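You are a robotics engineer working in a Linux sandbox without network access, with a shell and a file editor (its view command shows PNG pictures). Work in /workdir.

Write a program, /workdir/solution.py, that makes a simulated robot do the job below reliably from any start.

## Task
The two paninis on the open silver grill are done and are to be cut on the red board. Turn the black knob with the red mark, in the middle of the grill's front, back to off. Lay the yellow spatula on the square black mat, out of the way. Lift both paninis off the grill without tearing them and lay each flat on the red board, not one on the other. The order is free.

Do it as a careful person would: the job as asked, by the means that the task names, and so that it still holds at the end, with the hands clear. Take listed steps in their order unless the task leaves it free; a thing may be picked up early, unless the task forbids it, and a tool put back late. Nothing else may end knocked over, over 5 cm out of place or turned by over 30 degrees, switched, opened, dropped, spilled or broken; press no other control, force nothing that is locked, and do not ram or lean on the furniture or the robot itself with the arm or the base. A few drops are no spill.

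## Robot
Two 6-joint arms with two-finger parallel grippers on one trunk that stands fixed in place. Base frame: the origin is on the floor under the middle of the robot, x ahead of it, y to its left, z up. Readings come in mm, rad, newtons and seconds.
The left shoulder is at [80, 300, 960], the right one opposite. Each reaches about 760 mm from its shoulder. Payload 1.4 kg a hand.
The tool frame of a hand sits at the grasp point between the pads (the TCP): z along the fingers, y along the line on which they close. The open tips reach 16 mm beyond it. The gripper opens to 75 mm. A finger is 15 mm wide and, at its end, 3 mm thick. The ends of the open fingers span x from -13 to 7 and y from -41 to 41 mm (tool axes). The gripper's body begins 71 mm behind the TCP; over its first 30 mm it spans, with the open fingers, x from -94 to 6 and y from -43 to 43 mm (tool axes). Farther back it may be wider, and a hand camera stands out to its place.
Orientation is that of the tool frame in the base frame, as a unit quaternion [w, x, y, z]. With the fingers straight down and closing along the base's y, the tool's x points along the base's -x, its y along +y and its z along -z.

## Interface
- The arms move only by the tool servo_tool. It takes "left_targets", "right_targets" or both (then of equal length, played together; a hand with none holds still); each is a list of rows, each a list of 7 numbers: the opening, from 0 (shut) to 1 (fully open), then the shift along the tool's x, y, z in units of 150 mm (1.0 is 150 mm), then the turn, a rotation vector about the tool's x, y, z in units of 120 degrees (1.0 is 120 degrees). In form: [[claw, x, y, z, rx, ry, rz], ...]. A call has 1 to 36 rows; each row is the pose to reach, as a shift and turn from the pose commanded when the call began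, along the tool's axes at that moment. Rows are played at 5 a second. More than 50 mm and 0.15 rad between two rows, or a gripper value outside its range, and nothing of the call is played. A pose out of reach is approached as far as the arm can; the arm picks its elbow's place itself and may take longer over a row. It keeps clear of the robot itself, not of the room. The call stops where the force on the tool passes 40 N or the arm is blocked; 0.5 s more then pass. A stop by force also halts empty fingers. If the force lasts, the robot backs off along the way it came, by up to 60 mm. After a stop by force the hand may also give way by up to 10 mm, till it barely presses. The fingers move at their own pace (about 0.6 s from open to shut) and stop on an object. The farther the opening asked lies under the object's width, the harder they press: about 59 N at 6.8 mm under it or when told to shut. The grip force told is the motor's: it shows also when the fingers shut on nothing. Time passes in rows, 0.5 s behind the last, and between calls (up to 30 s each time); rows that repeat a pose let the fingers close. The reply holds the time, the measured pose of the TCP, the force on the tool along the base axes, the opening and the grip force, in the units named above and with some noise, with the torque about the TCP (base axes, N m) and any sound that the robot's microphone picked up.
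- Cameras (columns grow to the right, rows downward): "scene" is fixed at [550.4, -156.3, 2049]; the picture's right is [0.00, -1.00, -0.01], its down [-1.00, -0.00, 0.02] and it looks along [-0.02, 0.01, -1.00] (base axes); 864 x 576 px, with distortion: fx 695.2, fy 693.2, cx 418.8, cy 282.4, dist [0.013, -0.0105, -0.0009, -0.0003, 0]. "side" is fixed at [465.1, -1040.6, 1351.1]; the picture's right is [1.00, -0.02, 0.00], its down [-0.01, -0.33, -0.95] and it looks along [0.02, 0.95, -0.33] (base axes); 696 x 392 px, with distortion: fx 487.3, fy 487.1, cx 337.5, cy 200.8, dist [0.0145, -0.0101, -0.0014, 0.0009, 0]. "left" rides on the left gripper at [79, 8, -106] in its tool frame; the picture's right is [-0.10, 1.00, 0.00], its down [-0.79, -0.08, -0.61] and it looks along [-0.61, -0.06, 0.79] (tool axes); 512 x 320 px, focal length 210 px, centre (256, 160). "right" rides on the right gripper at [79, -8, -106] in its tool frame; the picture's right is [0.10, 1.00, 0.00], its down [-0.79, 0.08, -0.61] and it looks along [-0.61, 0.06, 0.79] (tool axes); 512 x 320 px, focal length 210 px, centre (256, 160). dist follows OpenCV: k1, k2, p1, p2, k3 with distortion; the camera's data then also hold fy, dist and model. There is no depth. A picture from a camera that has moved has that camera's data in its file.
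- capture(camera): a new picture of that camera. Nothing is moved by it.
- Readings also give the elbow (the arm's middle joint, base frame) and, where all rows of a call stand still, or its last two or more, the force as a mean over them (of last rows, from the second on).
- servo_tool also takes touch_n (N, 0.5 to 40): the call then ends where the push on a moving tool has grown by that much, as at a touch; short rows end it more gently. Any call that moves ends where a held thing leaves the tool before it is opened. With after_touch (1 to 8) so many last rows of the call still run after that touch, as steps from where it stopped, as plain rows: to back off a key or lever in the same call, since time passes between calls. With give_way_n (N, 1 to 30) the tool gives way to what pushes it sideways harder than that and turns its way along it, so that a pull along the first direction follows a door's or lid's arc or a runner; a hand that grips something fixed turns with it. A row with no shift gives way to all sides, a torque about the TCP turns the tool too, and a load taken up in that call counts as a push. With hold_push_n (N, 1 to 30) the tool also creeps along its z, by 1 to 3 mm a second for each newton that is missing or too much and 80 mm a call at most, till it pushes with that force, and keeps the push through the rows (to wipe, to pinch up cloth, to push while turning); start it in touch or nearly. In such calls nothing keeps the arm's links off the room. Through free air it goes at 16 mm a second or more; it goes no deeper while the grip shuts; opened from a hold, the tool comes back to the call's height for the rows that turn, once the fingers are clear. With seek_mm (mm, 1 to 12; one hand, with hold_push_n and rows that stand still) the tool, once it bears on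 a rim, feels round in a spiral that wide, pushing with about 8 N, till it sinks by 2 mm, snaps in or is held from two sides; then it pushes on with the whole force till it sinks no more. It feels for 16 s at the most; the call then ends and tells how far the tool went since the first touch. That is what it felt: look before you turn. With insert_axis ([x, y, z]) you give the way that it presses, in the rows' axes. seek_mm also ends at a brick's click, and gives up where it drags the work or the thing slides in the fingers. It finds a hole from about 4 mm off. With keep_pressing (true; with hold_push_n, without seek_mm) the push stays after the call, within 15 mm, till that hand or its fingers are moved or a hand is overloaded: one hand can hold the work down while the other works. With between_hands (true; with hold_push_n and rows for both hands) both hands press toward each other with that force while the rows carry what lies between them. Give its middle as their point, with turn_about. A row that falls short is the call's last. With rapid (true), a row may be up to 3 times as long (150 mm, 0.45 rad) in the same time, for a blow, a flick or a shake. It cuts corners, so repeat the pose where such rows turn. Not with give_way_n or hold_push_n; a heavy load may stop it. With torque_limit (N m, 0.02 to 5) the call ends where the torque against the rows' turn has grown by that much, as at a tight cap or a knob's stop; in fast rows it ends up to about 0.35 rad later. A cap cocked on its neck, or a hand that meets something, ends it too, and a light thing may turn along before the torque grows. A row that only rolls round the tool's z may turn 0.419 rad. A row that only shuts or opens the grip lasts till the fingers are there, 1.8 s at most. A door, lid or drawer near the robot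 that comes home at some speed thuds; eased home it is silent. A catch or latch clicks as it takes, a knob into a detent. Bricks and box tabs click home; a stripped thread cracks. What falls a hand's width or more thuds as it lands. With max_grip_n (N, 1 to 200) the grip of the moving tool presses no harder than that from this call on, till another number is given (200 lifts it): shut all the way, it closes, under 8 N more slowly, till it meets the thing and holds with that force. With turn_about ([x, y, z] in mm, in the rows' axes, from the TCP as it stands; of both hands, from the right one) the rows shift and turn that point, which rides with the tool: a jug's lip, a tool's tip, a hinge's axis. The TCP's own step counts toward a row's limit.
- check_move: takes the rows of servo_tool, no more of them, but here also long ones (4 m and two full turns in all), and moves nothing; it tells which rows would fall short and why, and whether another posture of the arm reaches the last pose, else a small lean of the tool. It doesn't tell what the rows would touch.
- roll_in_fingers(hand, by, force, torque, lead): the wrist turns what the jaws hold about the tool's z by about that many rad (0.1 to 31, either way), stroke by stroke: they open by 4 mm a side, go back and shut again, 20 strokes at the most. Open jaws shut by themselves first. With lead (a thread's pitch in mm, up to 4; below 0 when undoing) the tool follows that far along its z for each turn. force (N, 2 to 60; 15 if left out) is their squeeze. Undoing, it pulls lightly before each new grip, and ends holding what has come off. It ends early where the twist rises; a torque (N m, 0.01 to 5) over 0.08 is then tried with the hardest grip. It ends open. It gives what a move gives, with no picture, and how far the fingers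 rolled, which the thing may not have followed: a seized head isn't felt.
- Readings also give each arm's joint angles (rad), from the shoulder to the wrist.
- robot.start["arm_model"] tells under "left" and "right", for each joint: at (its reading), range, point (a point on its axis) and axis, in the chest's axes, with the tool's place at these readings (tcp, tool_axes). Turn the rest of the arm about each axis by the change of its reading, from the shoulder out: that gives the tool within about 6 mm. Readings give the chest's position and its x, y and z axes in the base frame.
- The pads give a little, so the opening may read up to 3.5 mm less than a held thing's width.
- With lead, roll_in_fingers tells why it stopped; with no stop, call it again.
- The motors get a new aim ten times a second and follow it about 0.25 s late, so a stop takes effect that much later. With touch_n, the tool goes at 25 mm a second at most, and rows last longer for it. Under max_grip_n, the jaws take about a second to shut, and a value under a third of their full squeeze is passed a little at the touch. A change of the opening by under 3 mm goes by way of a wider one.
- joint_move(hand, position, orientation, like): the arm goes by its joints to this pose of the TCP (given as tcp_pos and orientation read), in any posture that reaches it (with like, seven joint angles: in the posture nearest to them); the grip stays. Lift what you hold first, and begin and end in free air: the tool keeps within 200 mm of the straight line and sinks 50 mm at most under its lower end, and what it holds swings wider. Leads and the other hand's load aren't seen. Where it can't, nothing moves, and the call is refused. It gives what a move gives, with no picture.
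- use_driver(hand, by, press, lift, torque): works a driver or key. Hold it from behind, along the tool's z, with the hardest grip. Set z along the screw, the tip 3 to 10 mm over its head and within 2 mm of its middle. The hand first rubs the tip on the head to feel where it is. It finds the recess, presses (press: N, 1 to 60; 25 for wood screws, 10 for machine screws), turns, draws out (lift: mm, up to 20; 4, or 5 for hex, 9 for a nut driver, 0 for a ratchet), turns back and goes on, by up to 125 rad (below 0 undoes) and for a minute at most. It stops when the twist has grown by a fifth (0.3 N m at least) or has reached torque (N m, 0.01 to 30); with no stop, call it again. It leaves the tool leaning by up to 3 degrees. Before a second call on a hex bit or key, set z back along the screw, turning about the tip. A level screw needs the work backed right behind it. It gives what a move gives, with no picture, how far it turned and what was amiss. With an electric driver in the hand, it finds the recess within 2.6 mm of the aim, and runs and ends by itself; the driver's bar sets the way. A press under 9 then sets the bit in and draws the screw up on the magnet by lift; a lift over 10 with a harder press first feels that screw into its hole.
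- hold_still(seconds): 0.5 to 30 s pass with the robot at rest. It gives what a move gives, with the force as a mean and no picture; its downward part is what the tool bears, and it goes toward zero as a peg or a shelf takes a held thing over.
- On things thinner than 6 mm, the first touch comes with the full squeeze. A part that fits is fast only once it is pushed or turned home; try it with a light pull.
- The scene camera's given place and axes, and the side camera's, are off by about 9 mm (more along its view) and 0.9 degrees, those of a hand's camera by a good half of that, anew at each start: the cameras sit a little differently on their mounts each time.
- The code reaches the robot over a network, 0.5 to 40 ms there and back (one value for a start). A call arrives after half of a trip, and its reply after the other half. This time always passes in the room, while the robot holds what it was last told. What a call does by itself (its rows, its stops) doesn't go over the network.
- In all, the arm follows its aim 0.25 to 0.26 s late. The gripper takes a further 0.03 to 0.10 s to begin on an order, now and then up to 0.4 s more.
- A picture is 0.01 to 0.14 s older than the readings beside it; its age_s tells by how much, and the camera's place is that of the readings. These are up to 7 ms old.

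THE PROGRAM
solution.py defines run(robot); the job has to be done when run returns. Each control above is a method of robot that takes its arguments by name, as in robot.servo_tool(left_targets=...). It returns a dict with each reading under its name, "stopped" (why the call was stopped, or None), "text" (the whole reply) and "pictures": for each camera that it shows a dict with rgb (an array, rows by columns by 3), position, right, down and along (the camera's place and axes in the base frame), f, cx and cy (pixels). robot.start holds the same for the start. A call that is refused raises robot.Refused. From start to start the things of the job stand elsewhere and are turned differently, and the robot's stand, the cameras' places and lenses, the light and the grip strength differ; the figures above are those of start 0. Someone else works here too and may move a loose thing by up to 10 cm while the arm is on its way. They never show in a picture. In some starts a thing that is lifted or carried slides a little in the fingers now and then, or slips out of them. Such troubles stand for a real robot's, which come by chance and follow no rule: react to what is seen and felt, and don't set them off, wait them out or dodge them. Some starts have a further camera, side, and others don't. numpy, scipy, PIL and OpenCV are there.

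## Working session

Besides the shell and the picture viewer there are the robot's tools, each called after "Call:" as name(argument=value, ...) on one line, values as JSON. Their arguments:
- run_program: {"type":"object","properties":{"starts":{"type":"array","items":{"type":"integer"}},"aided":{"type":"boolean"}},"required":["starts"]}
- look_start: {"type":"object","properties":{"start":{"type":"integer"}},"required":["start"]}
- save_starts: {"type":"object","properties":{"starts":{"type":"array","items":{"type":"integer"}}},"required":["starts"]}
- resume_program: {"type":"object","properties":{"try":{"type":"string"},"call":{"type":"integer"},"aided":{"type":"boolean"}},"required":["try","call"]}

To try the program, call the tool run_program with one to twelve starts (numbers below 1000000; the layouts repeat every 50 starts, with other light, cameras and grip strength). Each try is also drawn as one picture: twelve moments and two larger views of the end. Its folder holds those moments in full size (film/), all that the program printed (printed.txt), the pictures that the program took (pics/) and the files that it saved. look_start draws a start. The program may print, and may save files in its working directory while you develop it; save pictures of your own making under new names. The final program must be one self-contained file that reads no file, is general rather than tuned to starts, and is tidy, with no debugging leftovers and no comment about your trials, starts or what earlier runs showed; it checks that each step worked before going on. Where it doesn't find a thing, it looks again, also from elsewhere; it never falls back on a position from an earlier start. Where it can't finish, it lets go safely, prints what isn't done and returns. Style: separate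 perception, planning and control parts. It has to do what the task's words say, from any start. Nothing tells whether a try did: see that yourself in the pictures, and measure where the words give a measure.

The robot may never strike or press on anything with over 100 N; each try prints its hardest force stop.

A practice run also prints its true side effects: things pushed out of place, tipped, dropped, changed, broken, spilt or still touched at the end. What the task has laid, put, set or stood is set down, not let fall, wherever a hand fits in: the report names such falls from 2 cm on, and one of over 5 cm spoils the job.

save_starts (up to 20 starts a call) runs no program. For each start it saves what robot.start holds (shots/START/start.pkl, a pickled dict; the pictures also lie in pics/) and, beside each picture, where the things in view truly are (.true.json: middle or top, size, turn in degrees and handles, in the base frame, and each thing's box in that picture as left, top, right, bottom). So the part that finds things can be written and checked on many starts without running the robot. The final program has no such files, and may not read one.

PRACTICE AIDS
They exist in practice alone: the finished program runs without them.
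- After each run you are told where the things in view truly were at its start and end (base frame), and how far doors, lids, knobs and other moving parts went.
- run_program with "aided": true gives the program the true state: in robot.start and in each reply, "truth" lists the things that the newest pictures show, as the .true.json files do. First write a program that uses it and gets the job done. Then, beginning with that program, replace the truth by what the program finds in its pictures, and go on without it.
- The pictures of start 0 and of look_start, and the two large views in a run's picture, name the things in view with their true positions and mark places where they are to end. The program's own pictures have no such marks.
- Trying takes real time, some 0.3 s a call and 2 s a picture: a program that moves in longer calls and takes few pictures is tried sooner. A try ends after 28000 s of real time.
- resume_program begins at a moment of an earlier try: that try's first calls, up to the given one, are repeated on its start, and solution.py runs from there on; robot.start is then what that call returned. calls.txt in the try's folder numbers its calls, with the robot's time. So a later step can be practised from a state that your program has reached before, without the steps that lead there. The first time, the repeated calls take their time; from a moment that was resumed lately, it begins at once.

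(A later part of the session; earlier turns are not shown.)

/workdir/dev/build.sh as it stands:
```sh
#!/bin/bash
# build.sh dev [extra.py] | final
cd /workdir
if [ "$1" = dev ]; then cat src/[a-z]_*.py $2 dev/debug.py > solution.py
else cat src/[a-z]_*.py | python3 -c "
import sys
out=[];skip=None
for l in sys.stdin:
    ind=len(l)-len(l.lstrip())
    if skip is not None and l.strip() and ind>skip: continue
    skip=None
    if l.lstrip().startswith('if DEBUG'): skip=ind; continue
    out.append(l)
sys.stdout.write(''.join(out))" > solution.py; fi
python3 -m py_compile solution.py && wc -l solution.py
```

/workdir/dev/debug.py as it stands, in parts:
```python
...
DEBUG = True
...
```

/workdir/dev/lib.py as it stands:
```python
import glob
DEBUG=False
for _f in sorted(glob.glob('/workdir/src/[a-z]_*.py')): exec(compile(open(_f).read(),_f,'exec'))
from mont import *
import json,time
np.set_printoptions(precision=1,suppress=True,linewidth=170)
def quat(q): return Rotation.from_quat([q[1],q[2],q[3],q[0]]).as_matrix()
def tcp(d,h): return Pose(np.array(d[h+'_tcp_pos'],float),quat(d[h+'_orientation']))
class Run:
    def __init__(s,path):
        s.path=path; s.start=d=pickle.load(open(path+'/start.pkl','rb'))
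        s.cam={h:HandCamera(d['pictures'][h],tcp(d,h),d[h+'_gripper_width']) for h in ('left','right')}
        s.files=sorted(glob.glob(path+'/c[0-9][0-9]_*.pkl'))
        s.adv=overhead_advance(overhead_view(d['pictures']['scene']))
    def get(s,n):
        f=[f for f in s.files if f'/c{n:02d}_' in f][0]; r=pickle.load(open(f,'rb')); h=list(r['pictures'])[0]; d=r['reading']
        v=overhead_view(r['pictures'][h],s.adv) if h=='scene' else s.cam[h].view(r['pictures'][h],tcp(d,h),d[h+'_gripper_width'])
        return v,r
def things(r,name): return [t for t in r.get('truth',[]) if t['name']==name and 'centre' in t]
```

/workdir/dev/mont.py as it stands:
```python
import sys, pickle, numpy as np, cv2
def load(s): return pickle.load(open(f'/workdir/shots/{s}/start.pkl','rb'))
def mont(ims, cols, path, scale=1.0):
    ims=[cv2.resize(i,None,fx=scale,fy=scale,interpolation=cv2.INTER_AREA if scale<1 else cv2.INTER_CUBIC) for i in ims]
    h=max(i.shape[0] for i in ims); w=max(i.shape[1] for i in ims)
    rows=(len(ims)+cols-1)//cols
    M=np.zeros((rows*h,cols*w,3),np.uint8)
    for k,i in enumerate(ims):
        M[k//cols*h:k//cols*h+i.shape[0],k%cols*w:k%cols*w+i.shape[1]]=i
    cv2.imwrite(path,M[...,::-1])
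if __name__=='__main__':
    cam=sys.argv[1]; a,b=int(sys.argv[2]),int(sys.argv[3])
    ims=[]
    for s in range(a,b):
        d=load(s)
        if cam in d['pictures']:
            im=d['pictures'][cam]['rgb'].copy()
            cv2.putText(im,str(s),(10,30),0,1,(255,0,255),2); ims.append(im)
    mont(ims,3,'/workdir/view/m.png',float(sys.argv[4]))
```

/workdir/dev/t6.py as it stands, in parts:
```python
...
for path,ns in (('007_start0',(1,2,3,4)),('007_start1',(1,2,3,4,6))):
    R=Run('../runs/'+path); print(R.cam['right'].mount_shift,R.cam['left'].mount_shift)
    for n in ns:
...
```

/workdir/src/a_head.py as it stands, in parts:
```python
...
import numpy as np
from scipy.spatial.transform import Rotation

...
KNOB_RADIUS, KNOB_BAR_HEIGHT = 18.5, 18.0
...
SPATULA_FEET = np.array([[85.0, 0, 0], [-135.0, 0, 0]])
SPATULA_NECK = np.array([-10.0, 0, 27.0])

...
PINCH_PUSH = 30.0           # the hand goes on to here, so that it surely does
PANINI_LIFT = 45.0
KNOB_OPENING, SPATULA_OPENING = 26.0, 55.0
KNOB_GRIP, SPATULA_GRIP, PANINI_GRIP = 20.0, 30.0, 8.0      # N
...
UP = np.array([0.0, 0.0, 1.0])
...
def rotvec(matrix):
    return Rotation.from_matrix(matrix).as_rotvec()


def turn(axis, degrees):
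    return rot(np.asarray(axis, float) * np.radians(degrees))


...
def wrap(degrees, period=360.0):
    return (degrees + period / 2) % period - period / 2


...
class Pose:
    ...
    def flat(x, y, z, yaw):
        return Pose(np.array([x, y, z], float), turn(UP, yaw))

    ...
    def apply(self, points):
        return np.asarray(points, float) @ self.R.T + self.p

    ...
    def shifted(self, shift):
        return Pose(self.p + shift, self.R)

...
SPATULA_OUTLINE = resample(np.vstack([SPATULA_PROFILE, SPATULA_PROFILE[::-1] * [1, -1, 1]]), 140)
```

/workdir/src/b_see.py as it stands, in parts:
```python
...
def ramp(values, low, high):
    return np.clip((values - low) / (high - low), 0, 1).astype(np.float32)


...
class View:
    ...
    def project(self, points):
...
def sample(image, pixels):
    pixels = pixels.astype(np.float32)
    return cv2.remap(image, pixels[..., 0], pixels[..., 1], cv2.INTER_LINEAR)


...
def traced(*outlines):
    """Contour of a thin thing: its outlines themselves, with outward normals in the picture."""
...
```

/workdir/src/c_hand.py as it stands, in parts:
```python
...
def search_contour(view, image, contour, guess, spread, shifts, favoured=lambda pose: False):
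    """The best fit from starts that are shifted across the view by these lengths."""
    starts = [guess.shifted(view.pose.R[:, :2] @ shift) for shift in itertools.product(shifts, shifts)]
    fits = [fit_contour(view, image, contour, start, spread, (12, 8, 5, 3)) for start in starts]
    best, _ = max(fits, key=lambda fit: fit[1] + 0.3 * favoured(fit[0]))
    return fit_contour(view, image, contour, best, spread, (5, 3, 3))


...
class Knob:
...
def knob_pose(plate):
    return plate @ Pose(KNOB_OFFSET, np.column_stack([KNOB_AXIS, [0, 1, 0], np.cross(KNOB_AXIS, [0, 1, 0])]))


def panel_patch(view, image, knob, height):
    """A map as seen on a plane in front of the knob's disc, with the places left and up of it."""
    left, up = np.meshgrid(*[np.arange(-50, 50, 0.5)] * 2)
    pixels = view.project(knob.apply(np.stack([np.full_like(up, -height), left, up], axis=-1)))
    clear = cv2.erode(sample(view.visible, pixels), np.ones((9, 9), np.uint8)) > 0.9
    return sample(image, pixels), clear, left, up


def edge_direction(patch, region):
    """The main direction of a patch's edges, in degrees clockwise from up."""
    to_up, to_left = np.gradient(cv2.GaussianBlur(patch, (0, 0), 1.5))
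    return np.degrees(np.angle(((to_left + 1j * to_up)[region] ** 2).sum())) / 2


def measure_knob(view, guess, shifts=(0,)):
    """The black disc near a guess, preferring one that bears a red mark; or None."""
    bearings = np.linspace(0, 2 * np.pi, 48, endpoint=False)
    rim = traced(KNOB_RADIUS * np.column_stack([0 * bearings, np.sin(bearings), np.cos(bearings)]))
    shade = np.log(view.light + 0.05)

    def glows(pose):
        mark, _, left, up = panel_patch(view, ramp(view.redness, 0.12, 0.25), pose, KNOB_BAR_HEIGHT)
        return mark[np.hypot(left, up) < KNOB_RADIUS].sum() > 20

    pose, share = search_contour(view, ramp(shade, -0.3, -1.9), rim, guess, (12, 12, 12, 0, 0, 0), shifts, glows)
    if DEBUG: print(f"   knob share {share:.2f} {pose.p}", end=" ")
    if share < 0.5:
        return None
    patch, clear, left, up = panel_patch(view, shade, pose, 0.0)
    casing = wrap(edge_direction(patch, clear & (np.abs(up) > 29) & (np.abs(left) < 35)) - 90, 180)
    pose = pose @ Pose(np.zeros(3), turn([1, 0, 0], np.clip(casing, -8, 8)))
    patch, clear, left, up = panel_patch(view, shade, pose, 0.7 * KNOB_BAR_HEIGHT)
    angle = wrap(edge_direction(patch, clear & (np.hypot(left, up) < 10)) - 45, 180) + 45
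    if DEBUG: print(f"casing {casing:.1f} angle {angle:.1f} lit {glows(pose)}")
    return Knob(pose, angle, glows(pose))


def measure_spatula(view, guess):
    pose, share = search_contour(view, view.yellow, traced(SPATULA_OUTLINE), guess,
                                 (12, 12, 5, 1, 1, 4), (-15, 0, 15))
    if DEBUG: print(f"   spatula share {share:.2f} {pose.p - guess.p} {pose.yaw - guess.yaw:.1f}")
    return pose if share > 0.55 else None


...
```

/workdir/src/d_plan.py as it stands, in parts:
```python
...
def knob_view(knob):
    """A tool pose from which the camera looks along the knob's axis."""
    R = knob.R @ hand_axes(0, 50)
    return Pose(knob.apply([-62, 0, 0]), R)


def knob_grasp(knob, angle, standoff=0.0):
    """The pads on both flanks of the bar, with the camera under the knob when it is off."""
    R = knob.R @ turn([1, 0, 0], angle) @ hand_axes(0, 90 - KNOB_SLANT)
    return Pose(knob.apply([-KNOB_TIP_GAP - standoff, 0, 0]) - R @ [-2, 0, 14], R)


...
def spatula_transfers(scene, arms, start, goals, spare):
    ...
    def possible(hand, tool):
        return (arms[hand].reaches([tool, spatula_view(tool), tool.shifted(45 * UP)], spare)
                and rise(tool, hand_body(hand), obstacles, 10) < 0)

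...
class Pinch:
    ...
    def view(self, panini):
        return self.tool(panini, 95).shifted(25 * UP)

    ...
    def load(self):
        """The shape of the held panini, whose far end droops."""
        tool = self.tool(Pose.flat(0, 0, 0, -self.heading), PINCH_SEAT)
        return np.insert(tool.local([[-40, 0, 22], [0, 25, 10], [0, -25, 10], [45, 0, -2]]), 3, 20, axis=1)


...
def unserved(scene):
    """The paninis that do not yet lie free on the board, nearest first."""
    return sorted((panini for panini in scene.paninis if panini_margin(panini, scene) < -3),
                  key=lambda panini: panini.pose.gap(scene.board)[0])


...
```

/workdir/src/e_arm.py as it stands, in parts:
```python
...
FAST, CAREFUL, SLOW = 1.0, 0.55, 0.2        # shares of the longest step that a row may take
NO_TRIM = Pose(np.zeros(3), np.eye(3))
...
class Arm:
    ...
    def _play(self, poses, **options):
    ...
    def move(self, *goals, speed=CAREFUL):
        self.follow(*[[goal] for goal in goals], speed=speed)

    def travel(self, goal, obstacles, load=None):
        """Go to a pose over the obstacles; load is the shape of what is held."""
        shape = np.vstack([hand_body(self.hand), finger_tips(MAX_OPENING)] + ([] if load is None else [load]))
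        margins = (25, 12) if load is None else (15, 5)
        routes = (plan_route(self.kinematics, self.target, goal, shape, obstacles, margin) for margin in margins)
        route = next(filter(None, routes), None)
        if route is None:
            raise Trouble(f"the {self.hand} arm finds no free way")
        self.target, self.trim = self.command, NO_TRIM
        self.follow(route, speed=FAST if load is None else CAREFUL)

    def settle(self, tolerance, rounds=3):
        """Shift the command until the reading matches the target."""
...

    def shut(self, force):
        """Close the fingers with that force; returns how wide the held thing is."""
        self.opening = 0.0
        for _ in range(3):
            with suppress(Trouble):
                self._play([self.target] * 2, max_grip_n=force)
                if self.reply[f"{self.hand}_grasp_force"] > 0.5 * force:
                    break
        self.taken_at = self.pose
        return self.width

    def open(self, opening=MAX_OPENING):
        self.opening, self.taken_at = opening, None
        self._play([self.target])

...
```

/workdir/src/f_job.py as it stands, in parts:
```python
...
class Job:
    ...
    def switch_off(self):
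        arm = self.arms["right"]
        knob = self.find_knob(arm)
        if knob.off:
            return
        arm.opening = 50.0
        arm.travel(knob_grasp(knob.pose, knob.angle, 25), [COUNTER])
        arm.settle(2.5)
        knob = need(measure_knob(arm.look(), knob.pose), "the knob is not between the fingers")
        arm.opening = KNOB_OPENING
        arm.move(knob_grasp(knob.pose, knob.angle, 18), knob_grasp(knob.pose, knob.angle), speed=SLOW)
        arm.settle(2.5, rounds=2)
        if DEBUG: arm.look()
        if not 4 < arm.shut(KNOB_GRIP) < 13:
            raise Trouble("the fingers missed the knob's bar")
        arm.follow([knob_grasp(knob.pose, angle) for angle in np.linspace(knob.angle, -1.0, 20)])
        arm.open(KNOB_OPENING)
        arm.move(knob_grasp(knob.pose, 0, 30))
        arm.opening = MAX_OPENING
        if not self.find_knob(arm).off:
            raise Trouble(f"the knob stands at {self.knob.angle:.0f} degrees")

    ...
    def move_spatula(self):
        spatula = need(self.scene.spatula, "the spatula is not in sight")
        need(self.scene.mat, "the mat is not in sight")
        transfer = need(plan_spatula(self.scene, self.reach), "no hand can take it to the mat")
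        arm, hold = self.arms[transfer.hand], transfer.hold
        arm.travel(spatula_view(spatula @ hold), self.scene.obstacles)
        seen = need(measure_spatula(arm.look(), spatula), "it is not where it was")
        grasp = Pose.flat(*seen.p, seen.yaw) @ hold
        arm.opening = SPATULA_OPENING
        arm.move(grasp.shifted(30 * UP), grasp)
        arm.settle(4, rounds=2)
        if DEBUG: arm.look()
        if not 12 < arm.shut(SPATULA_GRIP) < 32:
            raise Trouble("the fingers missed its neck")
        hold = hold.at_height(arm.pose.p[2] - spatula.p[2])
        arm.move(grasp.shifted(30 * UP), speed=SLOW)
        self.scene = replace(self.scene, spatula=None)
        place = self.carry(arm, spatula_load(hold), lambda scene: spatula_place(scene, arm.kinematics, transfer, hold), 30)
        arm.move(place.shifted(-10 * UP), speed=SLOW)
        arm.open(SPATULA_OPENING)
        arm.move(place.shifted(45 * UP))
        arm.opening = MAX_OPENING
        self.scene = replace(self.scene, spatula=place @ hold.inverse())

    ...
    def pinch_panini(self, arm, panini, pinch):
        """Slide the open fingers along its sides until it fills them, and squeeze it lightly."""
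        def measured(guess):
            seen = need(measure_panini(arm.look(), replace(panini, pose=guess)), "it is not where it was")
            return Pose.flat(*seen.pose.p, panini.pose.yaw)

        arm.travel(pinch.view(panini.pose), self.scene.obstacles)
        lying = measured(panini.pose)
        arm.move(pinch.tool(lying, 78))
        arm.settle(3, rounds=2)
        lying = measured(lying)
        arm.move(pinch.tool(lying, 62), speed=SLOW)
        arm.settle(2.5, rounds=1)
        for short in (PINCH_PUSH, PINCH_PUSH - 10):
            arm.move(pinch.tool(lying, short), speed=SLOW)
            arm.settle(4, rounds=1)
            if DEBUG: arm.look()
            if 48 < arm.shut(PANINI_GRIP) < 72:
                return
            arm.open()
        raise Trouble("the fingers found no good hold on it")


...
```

View /workdir/view/m.png

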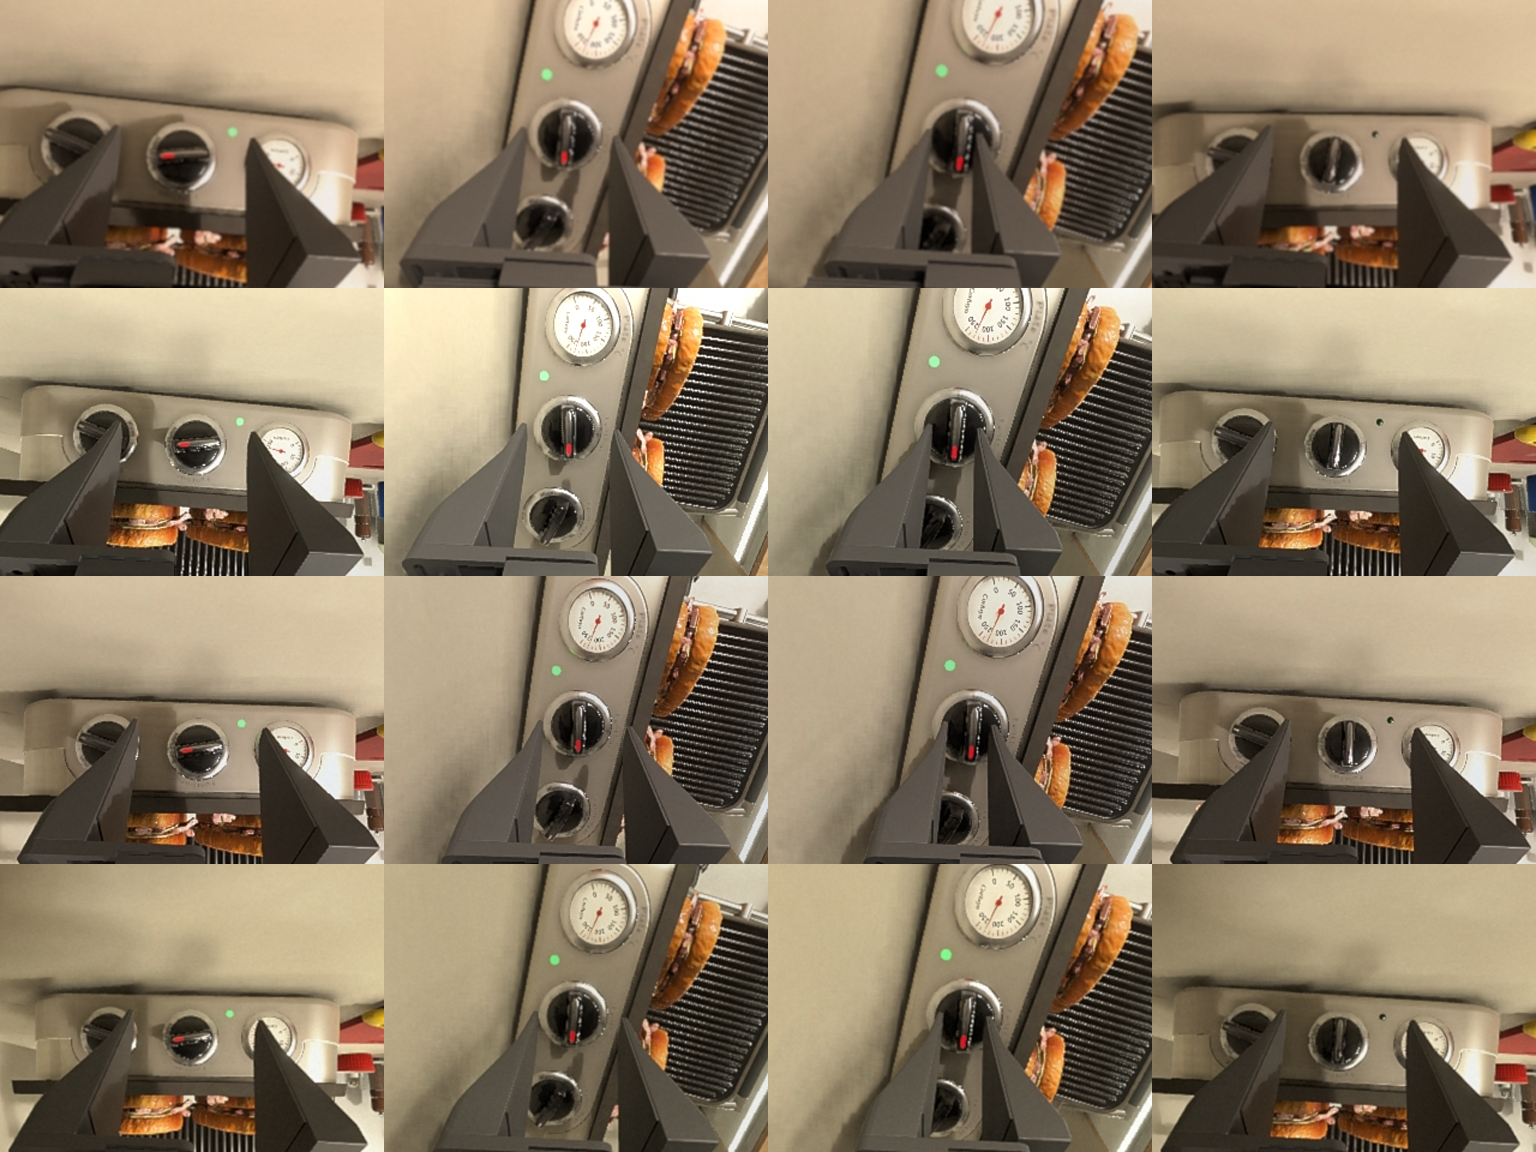

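```bash
cd /workdir/dev; grep -n "spatula share" -B1 -A5 ../runs/00[78]_*/printed.txt | grep -E "pic c|share|shut" | cut -c1-150 | sed 's/..\/runs\///; s/printed.txt//' | head -70; cat > t7.py <<'E'
from lib import *
import re
for path in sorted(glob.glob('/workdir/runs/00[78]_*')):
    r=Run(path); L=open(path+'/printed.txt').read().split('\n')
    for i,l in enumerate(L):
        if 'spatula share' in l:
            n=int(re.search(r'pic c(\d+)',L[i-1]).group(1))
            sc=[x for x in L[:i] if x.startswith('SCENE')][-1]
            m=re.search(r' S \[\s*(-?\d+)\s+(-?\d+)\s+(-?\d+)\](-?\d+)',sc); g=Pose.flat(*map(float,m.groups()))
            ns=[n]; 
            nx=[x for x in L[i:i+7] if 'pic c' in x]
            if nx and 'scene' not in nx[0]: ns.append(n+1)
            for k in ns:
                v,rep=r.get(k); h=list(rep['pictures'])[0]; T=tcp(rep['reading'],h)
                out=[]
                for spread in ((12,12,5,1,1,4),(12,12,10,4,4,4)):
                    p,s=search_contour(v,v.yellow,traced(SPATULA_OUTLINE),g,spread,(-15,0,15))
                    out.append(f"neck {p.apply(SPATULA_NECK)} tilt {np.degrees(rotvec(p.R@turn(UP,-p.yaw)))[:2]} s{s:.2f}")
                print(path[-11:],k,h[0],'tcp',T.p.round(),*out,sep=' | ')
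E
python3 t7.py
```

```text
007_start1/-32-   pic c08_right
007_start1/:33:   spatula share 1.00 [  3.2 -13.   -6.2] -0.5
007_start1/-37-   pic c09_right
007_start1/-38-45.4 r shut n5 p[ 549 -199  939] e[1.4 0.6 0.7] 0.6d F[4 2 3] M[0 6 1] w17.6 g28.8 K-4.1 S546,-183,936/-91.0/1 P620,
007_start1/-53-   pic c14_left
007_start1/:54:   spatula share 0.93 [ 0.9 -3.5  1.6] -1.6
007_start1/-59-   pic c15_left
008_start0/-24-   pic c06_right
008_start0/:25:   spatula share 0.94 [-2.   8.7  5.7] -1.9
008_start0/-27-   pic c07_right
008_start0/-28-35.3 r shut n2 p[ 551 -194  949] e[-0.5 -1.4 -0.6] 0.4d F[4 1 1] M[6 9 3] w18.5 g26.8 S552,-182,936/-90.0/1  
008_start0/-41-   pic c10_left
008_start0/:42:   spatula share 0.97 [-6.2 -2.2 -0.3] -2.5
008_start0/-45-   pic c11_left
008_start0/-46-62.2 l shut n2 p[525 -18 940] e[-1.7 -0.9 -5.6] 0.9d F[ 2 -1  2] M[7 6 2] w19.2 g28.5 S513,-4,934/-38.0/1  
008_start2/-23-   pic c06_right
008_start2/:24:   spatula share 1.00 [ 7.6 -3.8  1. ] -0.5
008_start2/-27-   pic c07_right
008_start2/-28-38.8 r shut n2 p[ 552 -196  944] e[ 0.5  0.  -1.3] 0.4d F[-1  0  1] M[ 0  6 -1] w18.0 g27.6   
008_start2/-42-   pic c10_left
008_start2/:43:   spatula share 0.91 [ 8.1  2.2 -4.5] 1.5
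008_start2/-46-   pic c11_left
008_start2/-47-65.8 l shut n2 p[489  -5 938] e[ 0.8  0.4 -3.3] 0.4d F[ 2 -1  0] M[-3  2 -2] w18.9 g26.1 S484,4,934/-61.0/1  
008_start25/-23-   pic c06_right
008_start25/:24:   spatula share 0.89 [ 7.2 11.1 -6.7] 3.8
008_start25/-28-   pic c07_right
008_start25/-29-38.7 r shut n2 p[ 563 -235  942] e[2.7 0.7 5.6] 1.0d F[-2 -1  6] M[-4 23  0] w17.1 g27.7 S558,-231,936/-89.0/1 A551
008_start25/-39-   pic c09_left
008_start25/:40:   spatula share 0.97 [ -9.4 -11.3   9.5] 1.6
008_start25/-43-   pic c10_left
008_start25/-44-61.1 l shut n2 p[436  34 951] e[-0.7 -1.  -0.9] 0.3d F[ 1 -1  2] M[ 0  4 -1] w20.1 g27.4 S452,57,930/-123.0/2  
008_start5/-23-   pic c06_right
008_start5/:24:   spatula share 0.97 [10.7  9.3  3.4] 2.1
008_start5/-33-   pic c08_right
008_start5/:34:   spatula share 0.97 [10.7  9.1  3.3] 2.2
008_start5/-43-   pic c10_right
008_start5/:44:   spatula share 0.98 [10.9  8.3  4.4] 2.1
008_start5/-46-   pic c11_right
008_start5/-47-64.7 r shut n2 p[ 555 -137  949] e[-0.9  0.8  0. ] 0.3d F[-4 -2  0] M[-7 -6 -5] w17.8 g26.8 S553,-132,936/-91.0/1  s
008_start5/-61-   pic c14_left
008_start5/:62:   spatula share 0.96 [ -4.1  12.5 -12.3] 0.9
008_start5/-66-   pic c15_left
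008_start5/-67-92.9 l shut n2 p[495  12 936] e[ 0.7 -3.4  5. ] 1.3d F[-4  1  3] M[-12   7  -3] w19.4 g29.1 S484,18,931/-44.0/2 A550Traceback (most recent call last):
  File "/workdir/dev/t7.py", line 8, in <module>
    sc=[x for x in L[:i] if x.startswith('SCENE')][-1]
       ~~~~~~~~~~~~~~~~~~~~~~~~~~~~~~~~~~~~~~~~~~~^^^^
IndexError: list index out of range
```

```bash
cd /workdir/dev; sed -i "s/00\[78\]_/008_/" t7.py; python3 t7.py
```

```text
/008_start0 | 6 | r | tcp | [ 536. -202. 1015.] | neck [ 552.  -190.8  948.2] tilt [ 0.1 -1. ] s0.94 | neck [ 551.7 -190.7  948.3] tilt [-0.3 -2.4] s0.94
/008_start0 | 7 | r | tcp | [ 552. -194.  950.] | neck [ 550.8 -187.   943.4] tilt [-0.3 -0.1] s0.90 | neck [ 550.7 -186.7  943.6] tilt [-0.8  0.7] s0.94
/008_start0 | 10 | l | tcp | [ 506.    8. 1005.] | neck [527.8 -18.  945.6] tilt [-2.1 -2.3] s0.97 | neck [533.  -22.8 944.1] tilt [-4.2 -5.6] s1.00
/008_start0 | 11 | l | tcp | [526. -16. 944.] | neck [535.   -1.2 956. ] tilt [0.3 0.2] s0.49 | neck [514.8  -5.3 950.5] tilt [-7.4  0.9] s0.60
/008_start2 | 6 | r | tcp | [ 526. -194. 1014.] | neck [ 552.4 -193.9  943.8] tilt [-1.3 -0.5] s1.00 | neck [ 551.7 -194.2  945.9] tilt [-1.9 -0.8] s1.00
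/008_start2 | 7 | r | tcp | [ 553. -196.  946.] | neck [ 552.5 -199.3  944.5] tilt [-0.2  0.4] s0.92 | neck [ 555.  -186.6  937.9] tilt [-3.8 -1.9] s0.90
/008_start2 | 10 | l | tcp | [ 470.   14. 1013.] | neck [489.8  -7.3 940.9] tilt [-0.5 -0. ] s0.91 | neck [491.2  -9.6 938.7] tilt [-1.5 -0.4] s0.94
/008_start2 | 11 | l | tcp | [489.  -5. 938.] | neck [489.   -7.1 937.9] tilt [2.3 2.5] s0.96 | neck [488.8  -5.9 938.2] tilt [1.9 3.8] s0.96
008_start25 | 6 | r | tcp | [ 535. -271. 1006.] | neck [ 559.5 -236.6  938. ] tilt [0.5 0.1] s0.88 | neck [ 557.2 -240.3  942.6] tilt [-0.7 -1.1] s0.76
008_start25 | 7 | r | tcp | [ 562. -238.  947.] | neck [ 554.2 -245.3  944.2] tilt [-1.5 -1.2] s0.82 | neck [ 553.4 -245.4  944.5] tilt [-1.5 -3.5] s0.87
008_start25 | 9 | l | tcp | [ 430.   52. 1012.] | neck [437.1  36.3 952.8] tilt [-0.9  0.1] s0.98 | neck [436.4  36.3 955. ] tilt [-1.6  0.3] s0.99
008_start25 | 10 | l | tcp | [435.  34. 951.] | neck [440.8  40.5 943.3] tilt [-0.9 -0. ] s0.93 | neck [446.   47.4 939.3] tilt [-5.2 -1.5] s0.91
/008_start5 | 6 | r | tcp | [ 530. -147. 1015.] | neck [ 555.8 -135.2  947.4] tilt [-0.6 -1. ] s0.97 | neck [ 555.9 -134.   945.6] tilt [-0.3 -2.8] s0.97
/008_start5 | 8 | r | tcp | [ 528. -148. 1016.] | neck [ 556.1 -134.9  945.9] tilt [-0.2 -1.1] s0.97 | neck [ 555.8 -134.5  945.8] tilt [-0.3 -2.8] s0.97
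/008_start5 | 10 | r | tcp | [ 530. -146. 1011.] | neck [ 556.3 -135.5  947. ] tilt [-0.6 -1. ] s0.98 | neck [ 556.4 -134.5  945.3] tilt [-0.2 -3.1] s0.97
/008_start5 | 11 | r | tcp | [ 556. -137.  950.] | neck [ 553.7 -140.1  947.3] tilt [-0.3 -0.7] s0.87 | neck [ 554.5 -131.3  942.7] tilt [-3.2 -4. ] s0.90
/008_start5 | 14 | l | tcp | [ 480.   17. 1008.] | neck [496.   14.2 930.4] tilt [-1.  -0.8] s0.96 | neck [498.1  12.5 928. ] tilt [-4.1 -1.7] s1.00
/008_start5 | 15 | l | tcp | [493.  10. 936.] | neck [498.   17.5 930.3] tilt [-1.9 -0.5] s0.97 | neck [498.4  17.3 930.4] tilt [-3.1  0. ] s0.98
```

```bash
cd /workdir/dev; cat > t8.py <<'E'
from lib import *
import re
def patch(view,image,knob,height,half=(110,70)):
    left,up=np.meshgrid(np.arange(-half[0],half[0],0.5),np.arange(-half[1],half[1],0.5))
    px=view.project(knob.apply(np.stack([np.full_like(up,-height),left,up],-1)))
    clear=cv2.erode(sample(view.visible,px),np.ones((9,9),np.uint8))>0.9
    return sample(image,px),clear,left,up
def line_direction(p,region,left,up,angles):
    gu,gl=np.gradient(cv2.GaussianBlur(p,(0,0),1.5)); sc=[]
    for a in np.radians(angles):
        c=(left*np.cos(a)+up*np.sin(a))[region]; g=(gl*np.cos(a)+gu*np.sin(a))[region]
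        x=(c+150)*2; i=x.astype(int); f=x-i
        h=np.bincount(i,g*(1-f),602)+np.bincount(i+1,g*f,602)
        sc.append((cv2.GaussianBlur(h[:,None],(1,0),0,sigmaY=1.0)**2).sum())
    return angles[int(np.argmax(sc))]
ims=[]
for path in sorted(glob.glob('/workdir/runs/008_*')):
    r=Run(path); L=open(path+'/printed.txt').read().split('\n')
    for i,l in enumerate(L):
        if 'knob share' in l:
            n=int(re.search(r'pic c(\d+)',L[i-1]).group(1))
            K=re.findall(r' K(-?[\d.]+)','\n'.join(L[:i]))[-1]
            p=np.array(re.search(r'\[(.*?)\]',l).group(1).split(),float)
            pose=Pose(p,knob_pose(Pose.flat(0,0,0,0)).R)
            v,rep=r.get(n); shade=np.log(v.light+0.05)
            P,c,le,up=patch(v,shade,pose,0)
            cas=line_direction(P,c&(np.abs(up)>29),le,up,np.arange(80,100,0.25))-90
            lo=line_direction(P,c&(up<-29),le,up,np.arange(80,100,0.25))-90
            hi=line_direction(P,c&(up>29),le,up,np.arange(80,100,0.25))-90
            Q,c2,le,up=patch(v,shade,pose,12.6)
            b0=wrap(edge_direction(Q,c2&(np.hypot(le,up)<10))-45,180)+45
            b1=line_direction(Q,c2&(np.hypot(le,up)<14),le,up,np.arange(-45,135,1.))
            print(path[-11:],n,'K',K,l[l.index('casing'):],'| cas',cas,lo,hi,'bar',round(b0,1),b1,'->',round(b0-cas,1),b1-cas)
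            im=cv2.normalize(P*c,None,0,255,cv2.NORM_MINMAX).astype(np.uint8)[::-1,::-1]; ims.append(np.dstack([im]*3))
mont(ims,3,'/workdir/view/m.png',0.9)
E
python3 t8.py
```

```text
/008_start0 1 K 80.5 casing 4.6 angle 75.3 lit True | cas 1.0 1.0 1.5 bar 80.2 80.0 -> 79.2 79.0
/008_start0 2 K 79.6 casing -4.3 angle 77.9 lit True | cas 1.0 0.5 1.0 bar 78.4 81.0 -> 77.4 80.0
/008_start0 4 K 10.5 casing -1.9 angle 4.7 lit False | cas 0.75 0.75 1.25 bar 7.5 8.0 -> 6.8 7.25
/008_start2 1 K 80.5 casing 0.6 angle 85.2 lit True | cas -0.75 -0.75 0.0 bar 85.5 83.0 -> 86.3 83.75
/008_start2 2 K 80.5 casing -0.6 angle 79.4 lit True | cas 0.0 0.0 0.0 bar 79.1 82.0 -> 79.1 82.0
/008_start2 4 K 5.4 casing 0.0 angle 1.7 lit False | cas -0.75 -0.75 0.0 bar 2.2 2.0 -> 2.9 2.75
008_start25 1 K 80.5 casing -3.5 angle 80.0 lit True | cas -4.25 -4.25 -3.75 bar 76.4 79.0 -> 80.6 83.25
008_start25 2 K 80.5 casing -1.1 angle 79.0 lit True | cas -4.25 -4.5 -4.0 bar 74.2 78.0 -> 78.5 82.25
008_start25 4 K 0.7 casing -0.1 angle 3.2 lit False | cas -4.5 -4.5 -3.75 bar -0.5 -2.0 -> 4.0 2.5
/008_start5 1 K 80.5 casing -2.6 angle 82.7 lit True | cas -4.0 -4.0 -3.5 bar 80.1 80.0 -> 84.1 84.0
/008_start5 2 K 80.5 casing -1.4 angle 81.2 lit True | cas -4.25 -3.75 -4.25 bar 77.0 78.0 -> 81.2 82.25
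/008_start5 4 K -0.2 casing -0.1 angle -3.1 lit False | cas -4.0 -4.0 -3.75 bar -5.9 -5.0 -> -1.9 -1.0
```

View /workdir/view/m.png

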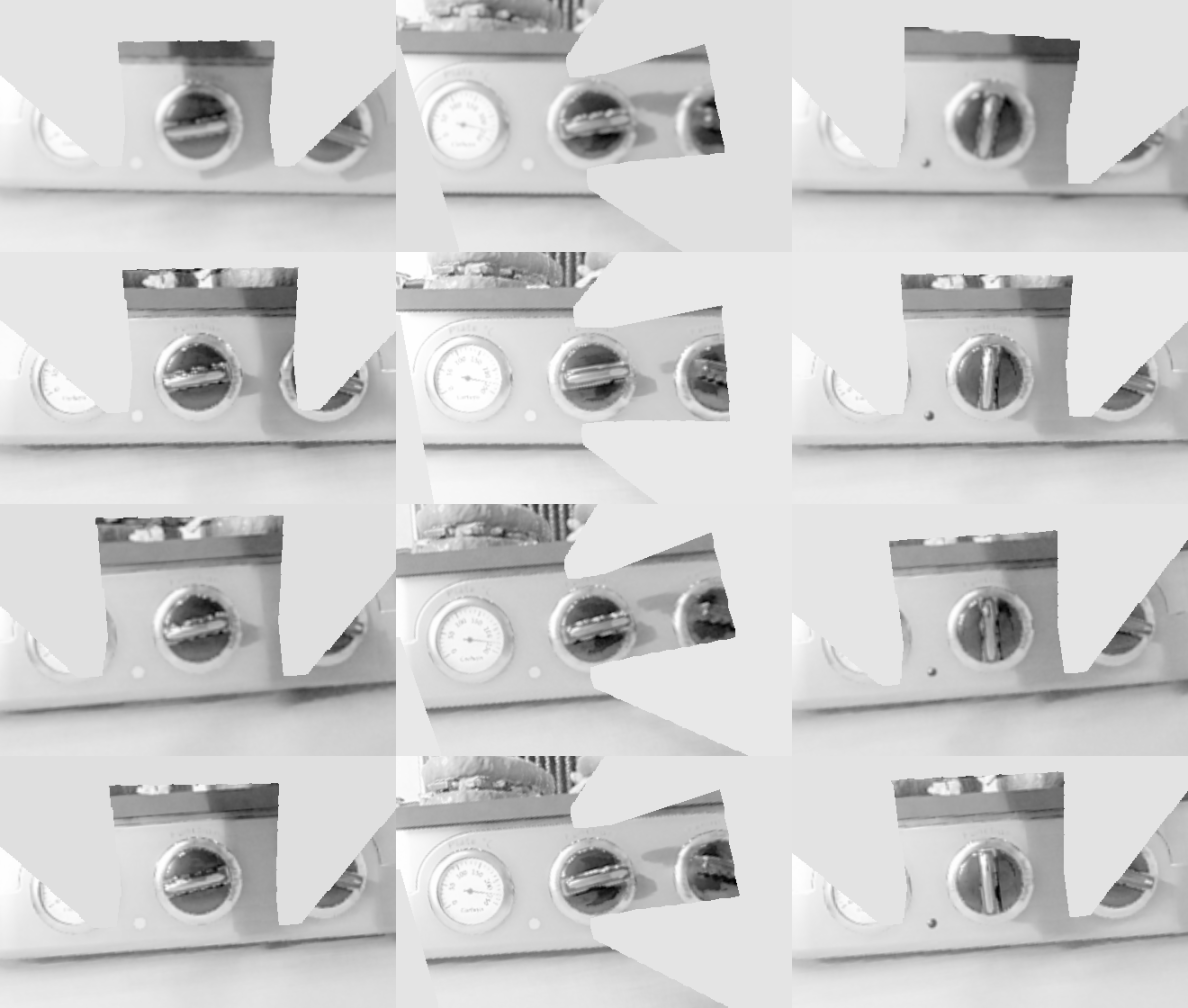

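```bash
cd /workdir; python3 - <<'E'
import re
def sub(f,a,b):
    s=open(f).read(); assert s.count(a)==1,(f,a,s.count(a)); open(f,'w').write(s.replace(a,b))
c='src/c_hand.py'
s=open(c).read()
i=s.index('def panel_patch'); j=s.index('def measure_spatula')
s=s[:i]+'''def panel_patch(view, image, knob, height):
    """A map as seen on a plane in front of the knob's disc, with the places left and up of it."""
    left, up = np.meshgrid(np.arange(-110, 110, 0.5), np.arange(-70, 70, 0.5))
    pixels = view.project(knob.apply(np.stack([np.full_like(up, -height), left, up], axis=-1)))
    clear = cv2.erode(sample(view.visible, pixels), np.ones((9, 9), np.uint8)) > 0.9
    return sample(image, pixels), clear, left, up


def line_direction(patch, region, left, up, angles):
    """Of these angles, clockwise from up, the one along which a patch has the straightest edges."""
    to_up, to_left = (slope[region] for slope in np.gradient(cv2.GaussianBlur(patch, (0, 0), 1.5)))
    left, up = left[region], up[region]

    def sharpness(angle):
        c, s = np.cos(np.radians(angle)), np.sin(np.radians(angle))
        sums = np.bincount((10 * (left * c + up * s) + 1500).astype(int), to_left * c + to_up * s, 3000)
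        return (gaussian_filter1d(sums, 5.0) ** 2).sum()

    return float(max(angles, key=sharpness))


def measure_knob(view, guess, shifts=(0,)):
    """The black disc near a guess, preferring one that bears a red mark; or None."""
    bearings = np.linspace(0, 2 * np.pi, 48, endpoint=False)
    rim = traced(KNOB_RADIUS * np.column_stack([0 * bearings, np.sin(bearings), np.cos(bearings)]))
    shade, mark = np.log(view.light + 0.05), ramp(view.redness, 0.12, 0.25)

    def glows(pose):
        patch, _, left, up = panel_patch(view, mark, pose, KNOB_BAR_HEIGHT)
        return patch[np.hypot(left, up) < KNOB_RADIUS].sum() > 20

    pose, share = search_contour(view, ramp(shade, -0.3, -1.9), rim, guess, (12, 12, 12, 0, 0, 0), shifts, glows)
    if DEBUG: print(f"   knob share {share:.2f} {pose.p}", end=" ")
    if share < 0.5:
        return None
    patch, clear, left, up = panel_patch(view, shade, pose, 0.0)
    casing = line_direction(patch, clear & (np.abs(up) > 29), left, up, np.arange(80, 100, 0.5)) - 90
    pose = pose @ Pose(np.zeros(3), turn([1, 0, 0], casing))
    patch, clear, left, up = panel_patch(view, shade, pose, 0.7 * KNOB_BAR_HEIGHT)
    angle = line_direction(patch, clear & (np.hypot(left, up) < 14), left, up, range(-45, 135))
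    if DEBUG: print(f"casing {casing:.1f} angle {angle:.1f} lit {glows(pose)}")
    return Knob(pose, angle, glows(pose))


'''+s[j:]
s=s.replace("(12, 12, 5, 1, 1, 4), (-15, 0, 15))","(12, 12, 2, 3, 3, 4), (-15, 0, 15))")
open(c,'w').write(s)
sub('src/a_head.py','from scipy.spatial','from scipy.ndimage import gaussian_filter1d\nfrom scipy.spatial')
sub('src/a_head.py','SPATULA_NECK = np.array([-10.0, 0, 27.0])','SPATULA_NECK = np.array([-10.0, 0, 27.0])')
sub('src/a_head.py','26.0, 55.0','26.0, 48.0')
sub('src/d_plan.py','knob.apply([-62, 0, 0])','knob.apply([-80, 0, 0])')
sub('src/d_plan.py','tool.shifted(45 * UP)], spare)','tool.shifted(SPATULA_LIFT * UP)], spare)')
sub('src/a_head.py','PANINI_LIFT = 45.0','SPATULA_LIFT, PANINI_LIFT = 45.0, 50.0')
sub('src/e_arm.py','(25, 12) if load is None else (15, 5)','(25, 12) if load is None else (25, 15, 5)')
sub('src/e_arm.py','''    def shut(self''','''    def relax(self):
        """Aim at where the hand is, so that it no longer leans on what it holds."""
        self.target, self.trim = self.pose, NO_TRIM
        self._play([self.target])

    def shut(self''')
f='src/f_job.py'
sub(f,'''np.linspace(knob.angle, -1.0, 20)])
        arm.open(KNOB_OPENING)
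        arm.move(knob_grasp(knob.pose, 0, 30))''','''np.linspace(knob.angle, -2.0, 20)])
        arm.relax()
        arm.target = arm.target.shifted(-5 * knob.pose.R[:, 0])
        arm.open(KNOB_OPENING)
        arm.move(arm.target.shifted(-25 * knob.pose.R[:, 0]))''')
sub(f,'''        grasp = Pose.flat(*seen.p, seen.yaw) @ hold
        arm.opening = SPATULA_OPENING
        arm.move(grasp.shifted(30 * UP), grasp)
        arm.settle(4, rounds=2)
''','''        grasp = seen @ hold
        arm.opening = SPATULA_OPENING
        arm.move(grasp.shifted(-32 * grasp.R[:, 2]))
        arm.settle(3, rounds=2)
        arm.move(grasp.shifted(3 * grasp.R[:, 2]), speed=SLOW)
''')
sub(f,'arm.move(grasp.shifted(30 * UP), speed=SLOW)','arm.move(arm.target.shifted(SPATULA_LIFT * UP), speed=SLOW)')
sub(f,'transfer, hold), 30)','transfer, hold), 35)')
sub(c,'''    return pose if share > 0.55 else None''','''    level = Pose.flat(0, 0, 0, pose.yaw)
    return level.shifted(pose.apply(SPATULA_NECK) - level.apply(SPATULA_NECK)) if share > 0.55 else None''')
E
cat > dev/x_grip.py <<'E'

_init = Job.__init__
def _init2(s, robot):
    global PANINI_GRIP
    _init(s, robot)
    mat = [t for t in robot.start['truth'] if t['name'] == 'table mat']
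    key = int(abs(robot.start['right_force'][0] * 10) + abs(robot.start['left_force'][1] * 10) + abs(robot.start['left_force'][2] * 10))
    s.grips = [(12, 16), (20, 26), (34, 45)][key % 3]
Job.__init__ = _init2
_pp = Job.pinch_panini
def _pp2(s, arm, panini, pinch):
    global PANINI_GRIP
    PANINI_GRIP = float(s.grips[len(unserved(s.scene)) < 2]); print("GRIP", PANINI_GRIP)
    return _pp(s, arm, panini, pinch)
Job.pinch_panini = _pp2
E
sed -i 's/if 48 < arm.shut(PANINI_GRIP) < 72/if 40 < arm.shut(PANINI_GRIP) < 72/' src/f_job.py
dev/build.sh dev dev/x_grip.py; cd dev; python3 - <<'E'
import pickle
for s in range(12):
    d=pickle.load(open(f'/workdir/shots/{s}/start.pkl','rb')); print(s,int(abs(d['right_force'][0] * 10) + abs(d['left_force'][1] * 10) + abs(d['left_force'][2] * 10))%3,end='; ')
E
```

```text
1303 solution.py
0 1; 1 1; 2 1; 3 0; 4 1; 5 2; 6 0; 7 0; 8 1; 9 2; 10 0; 11 1; 
```

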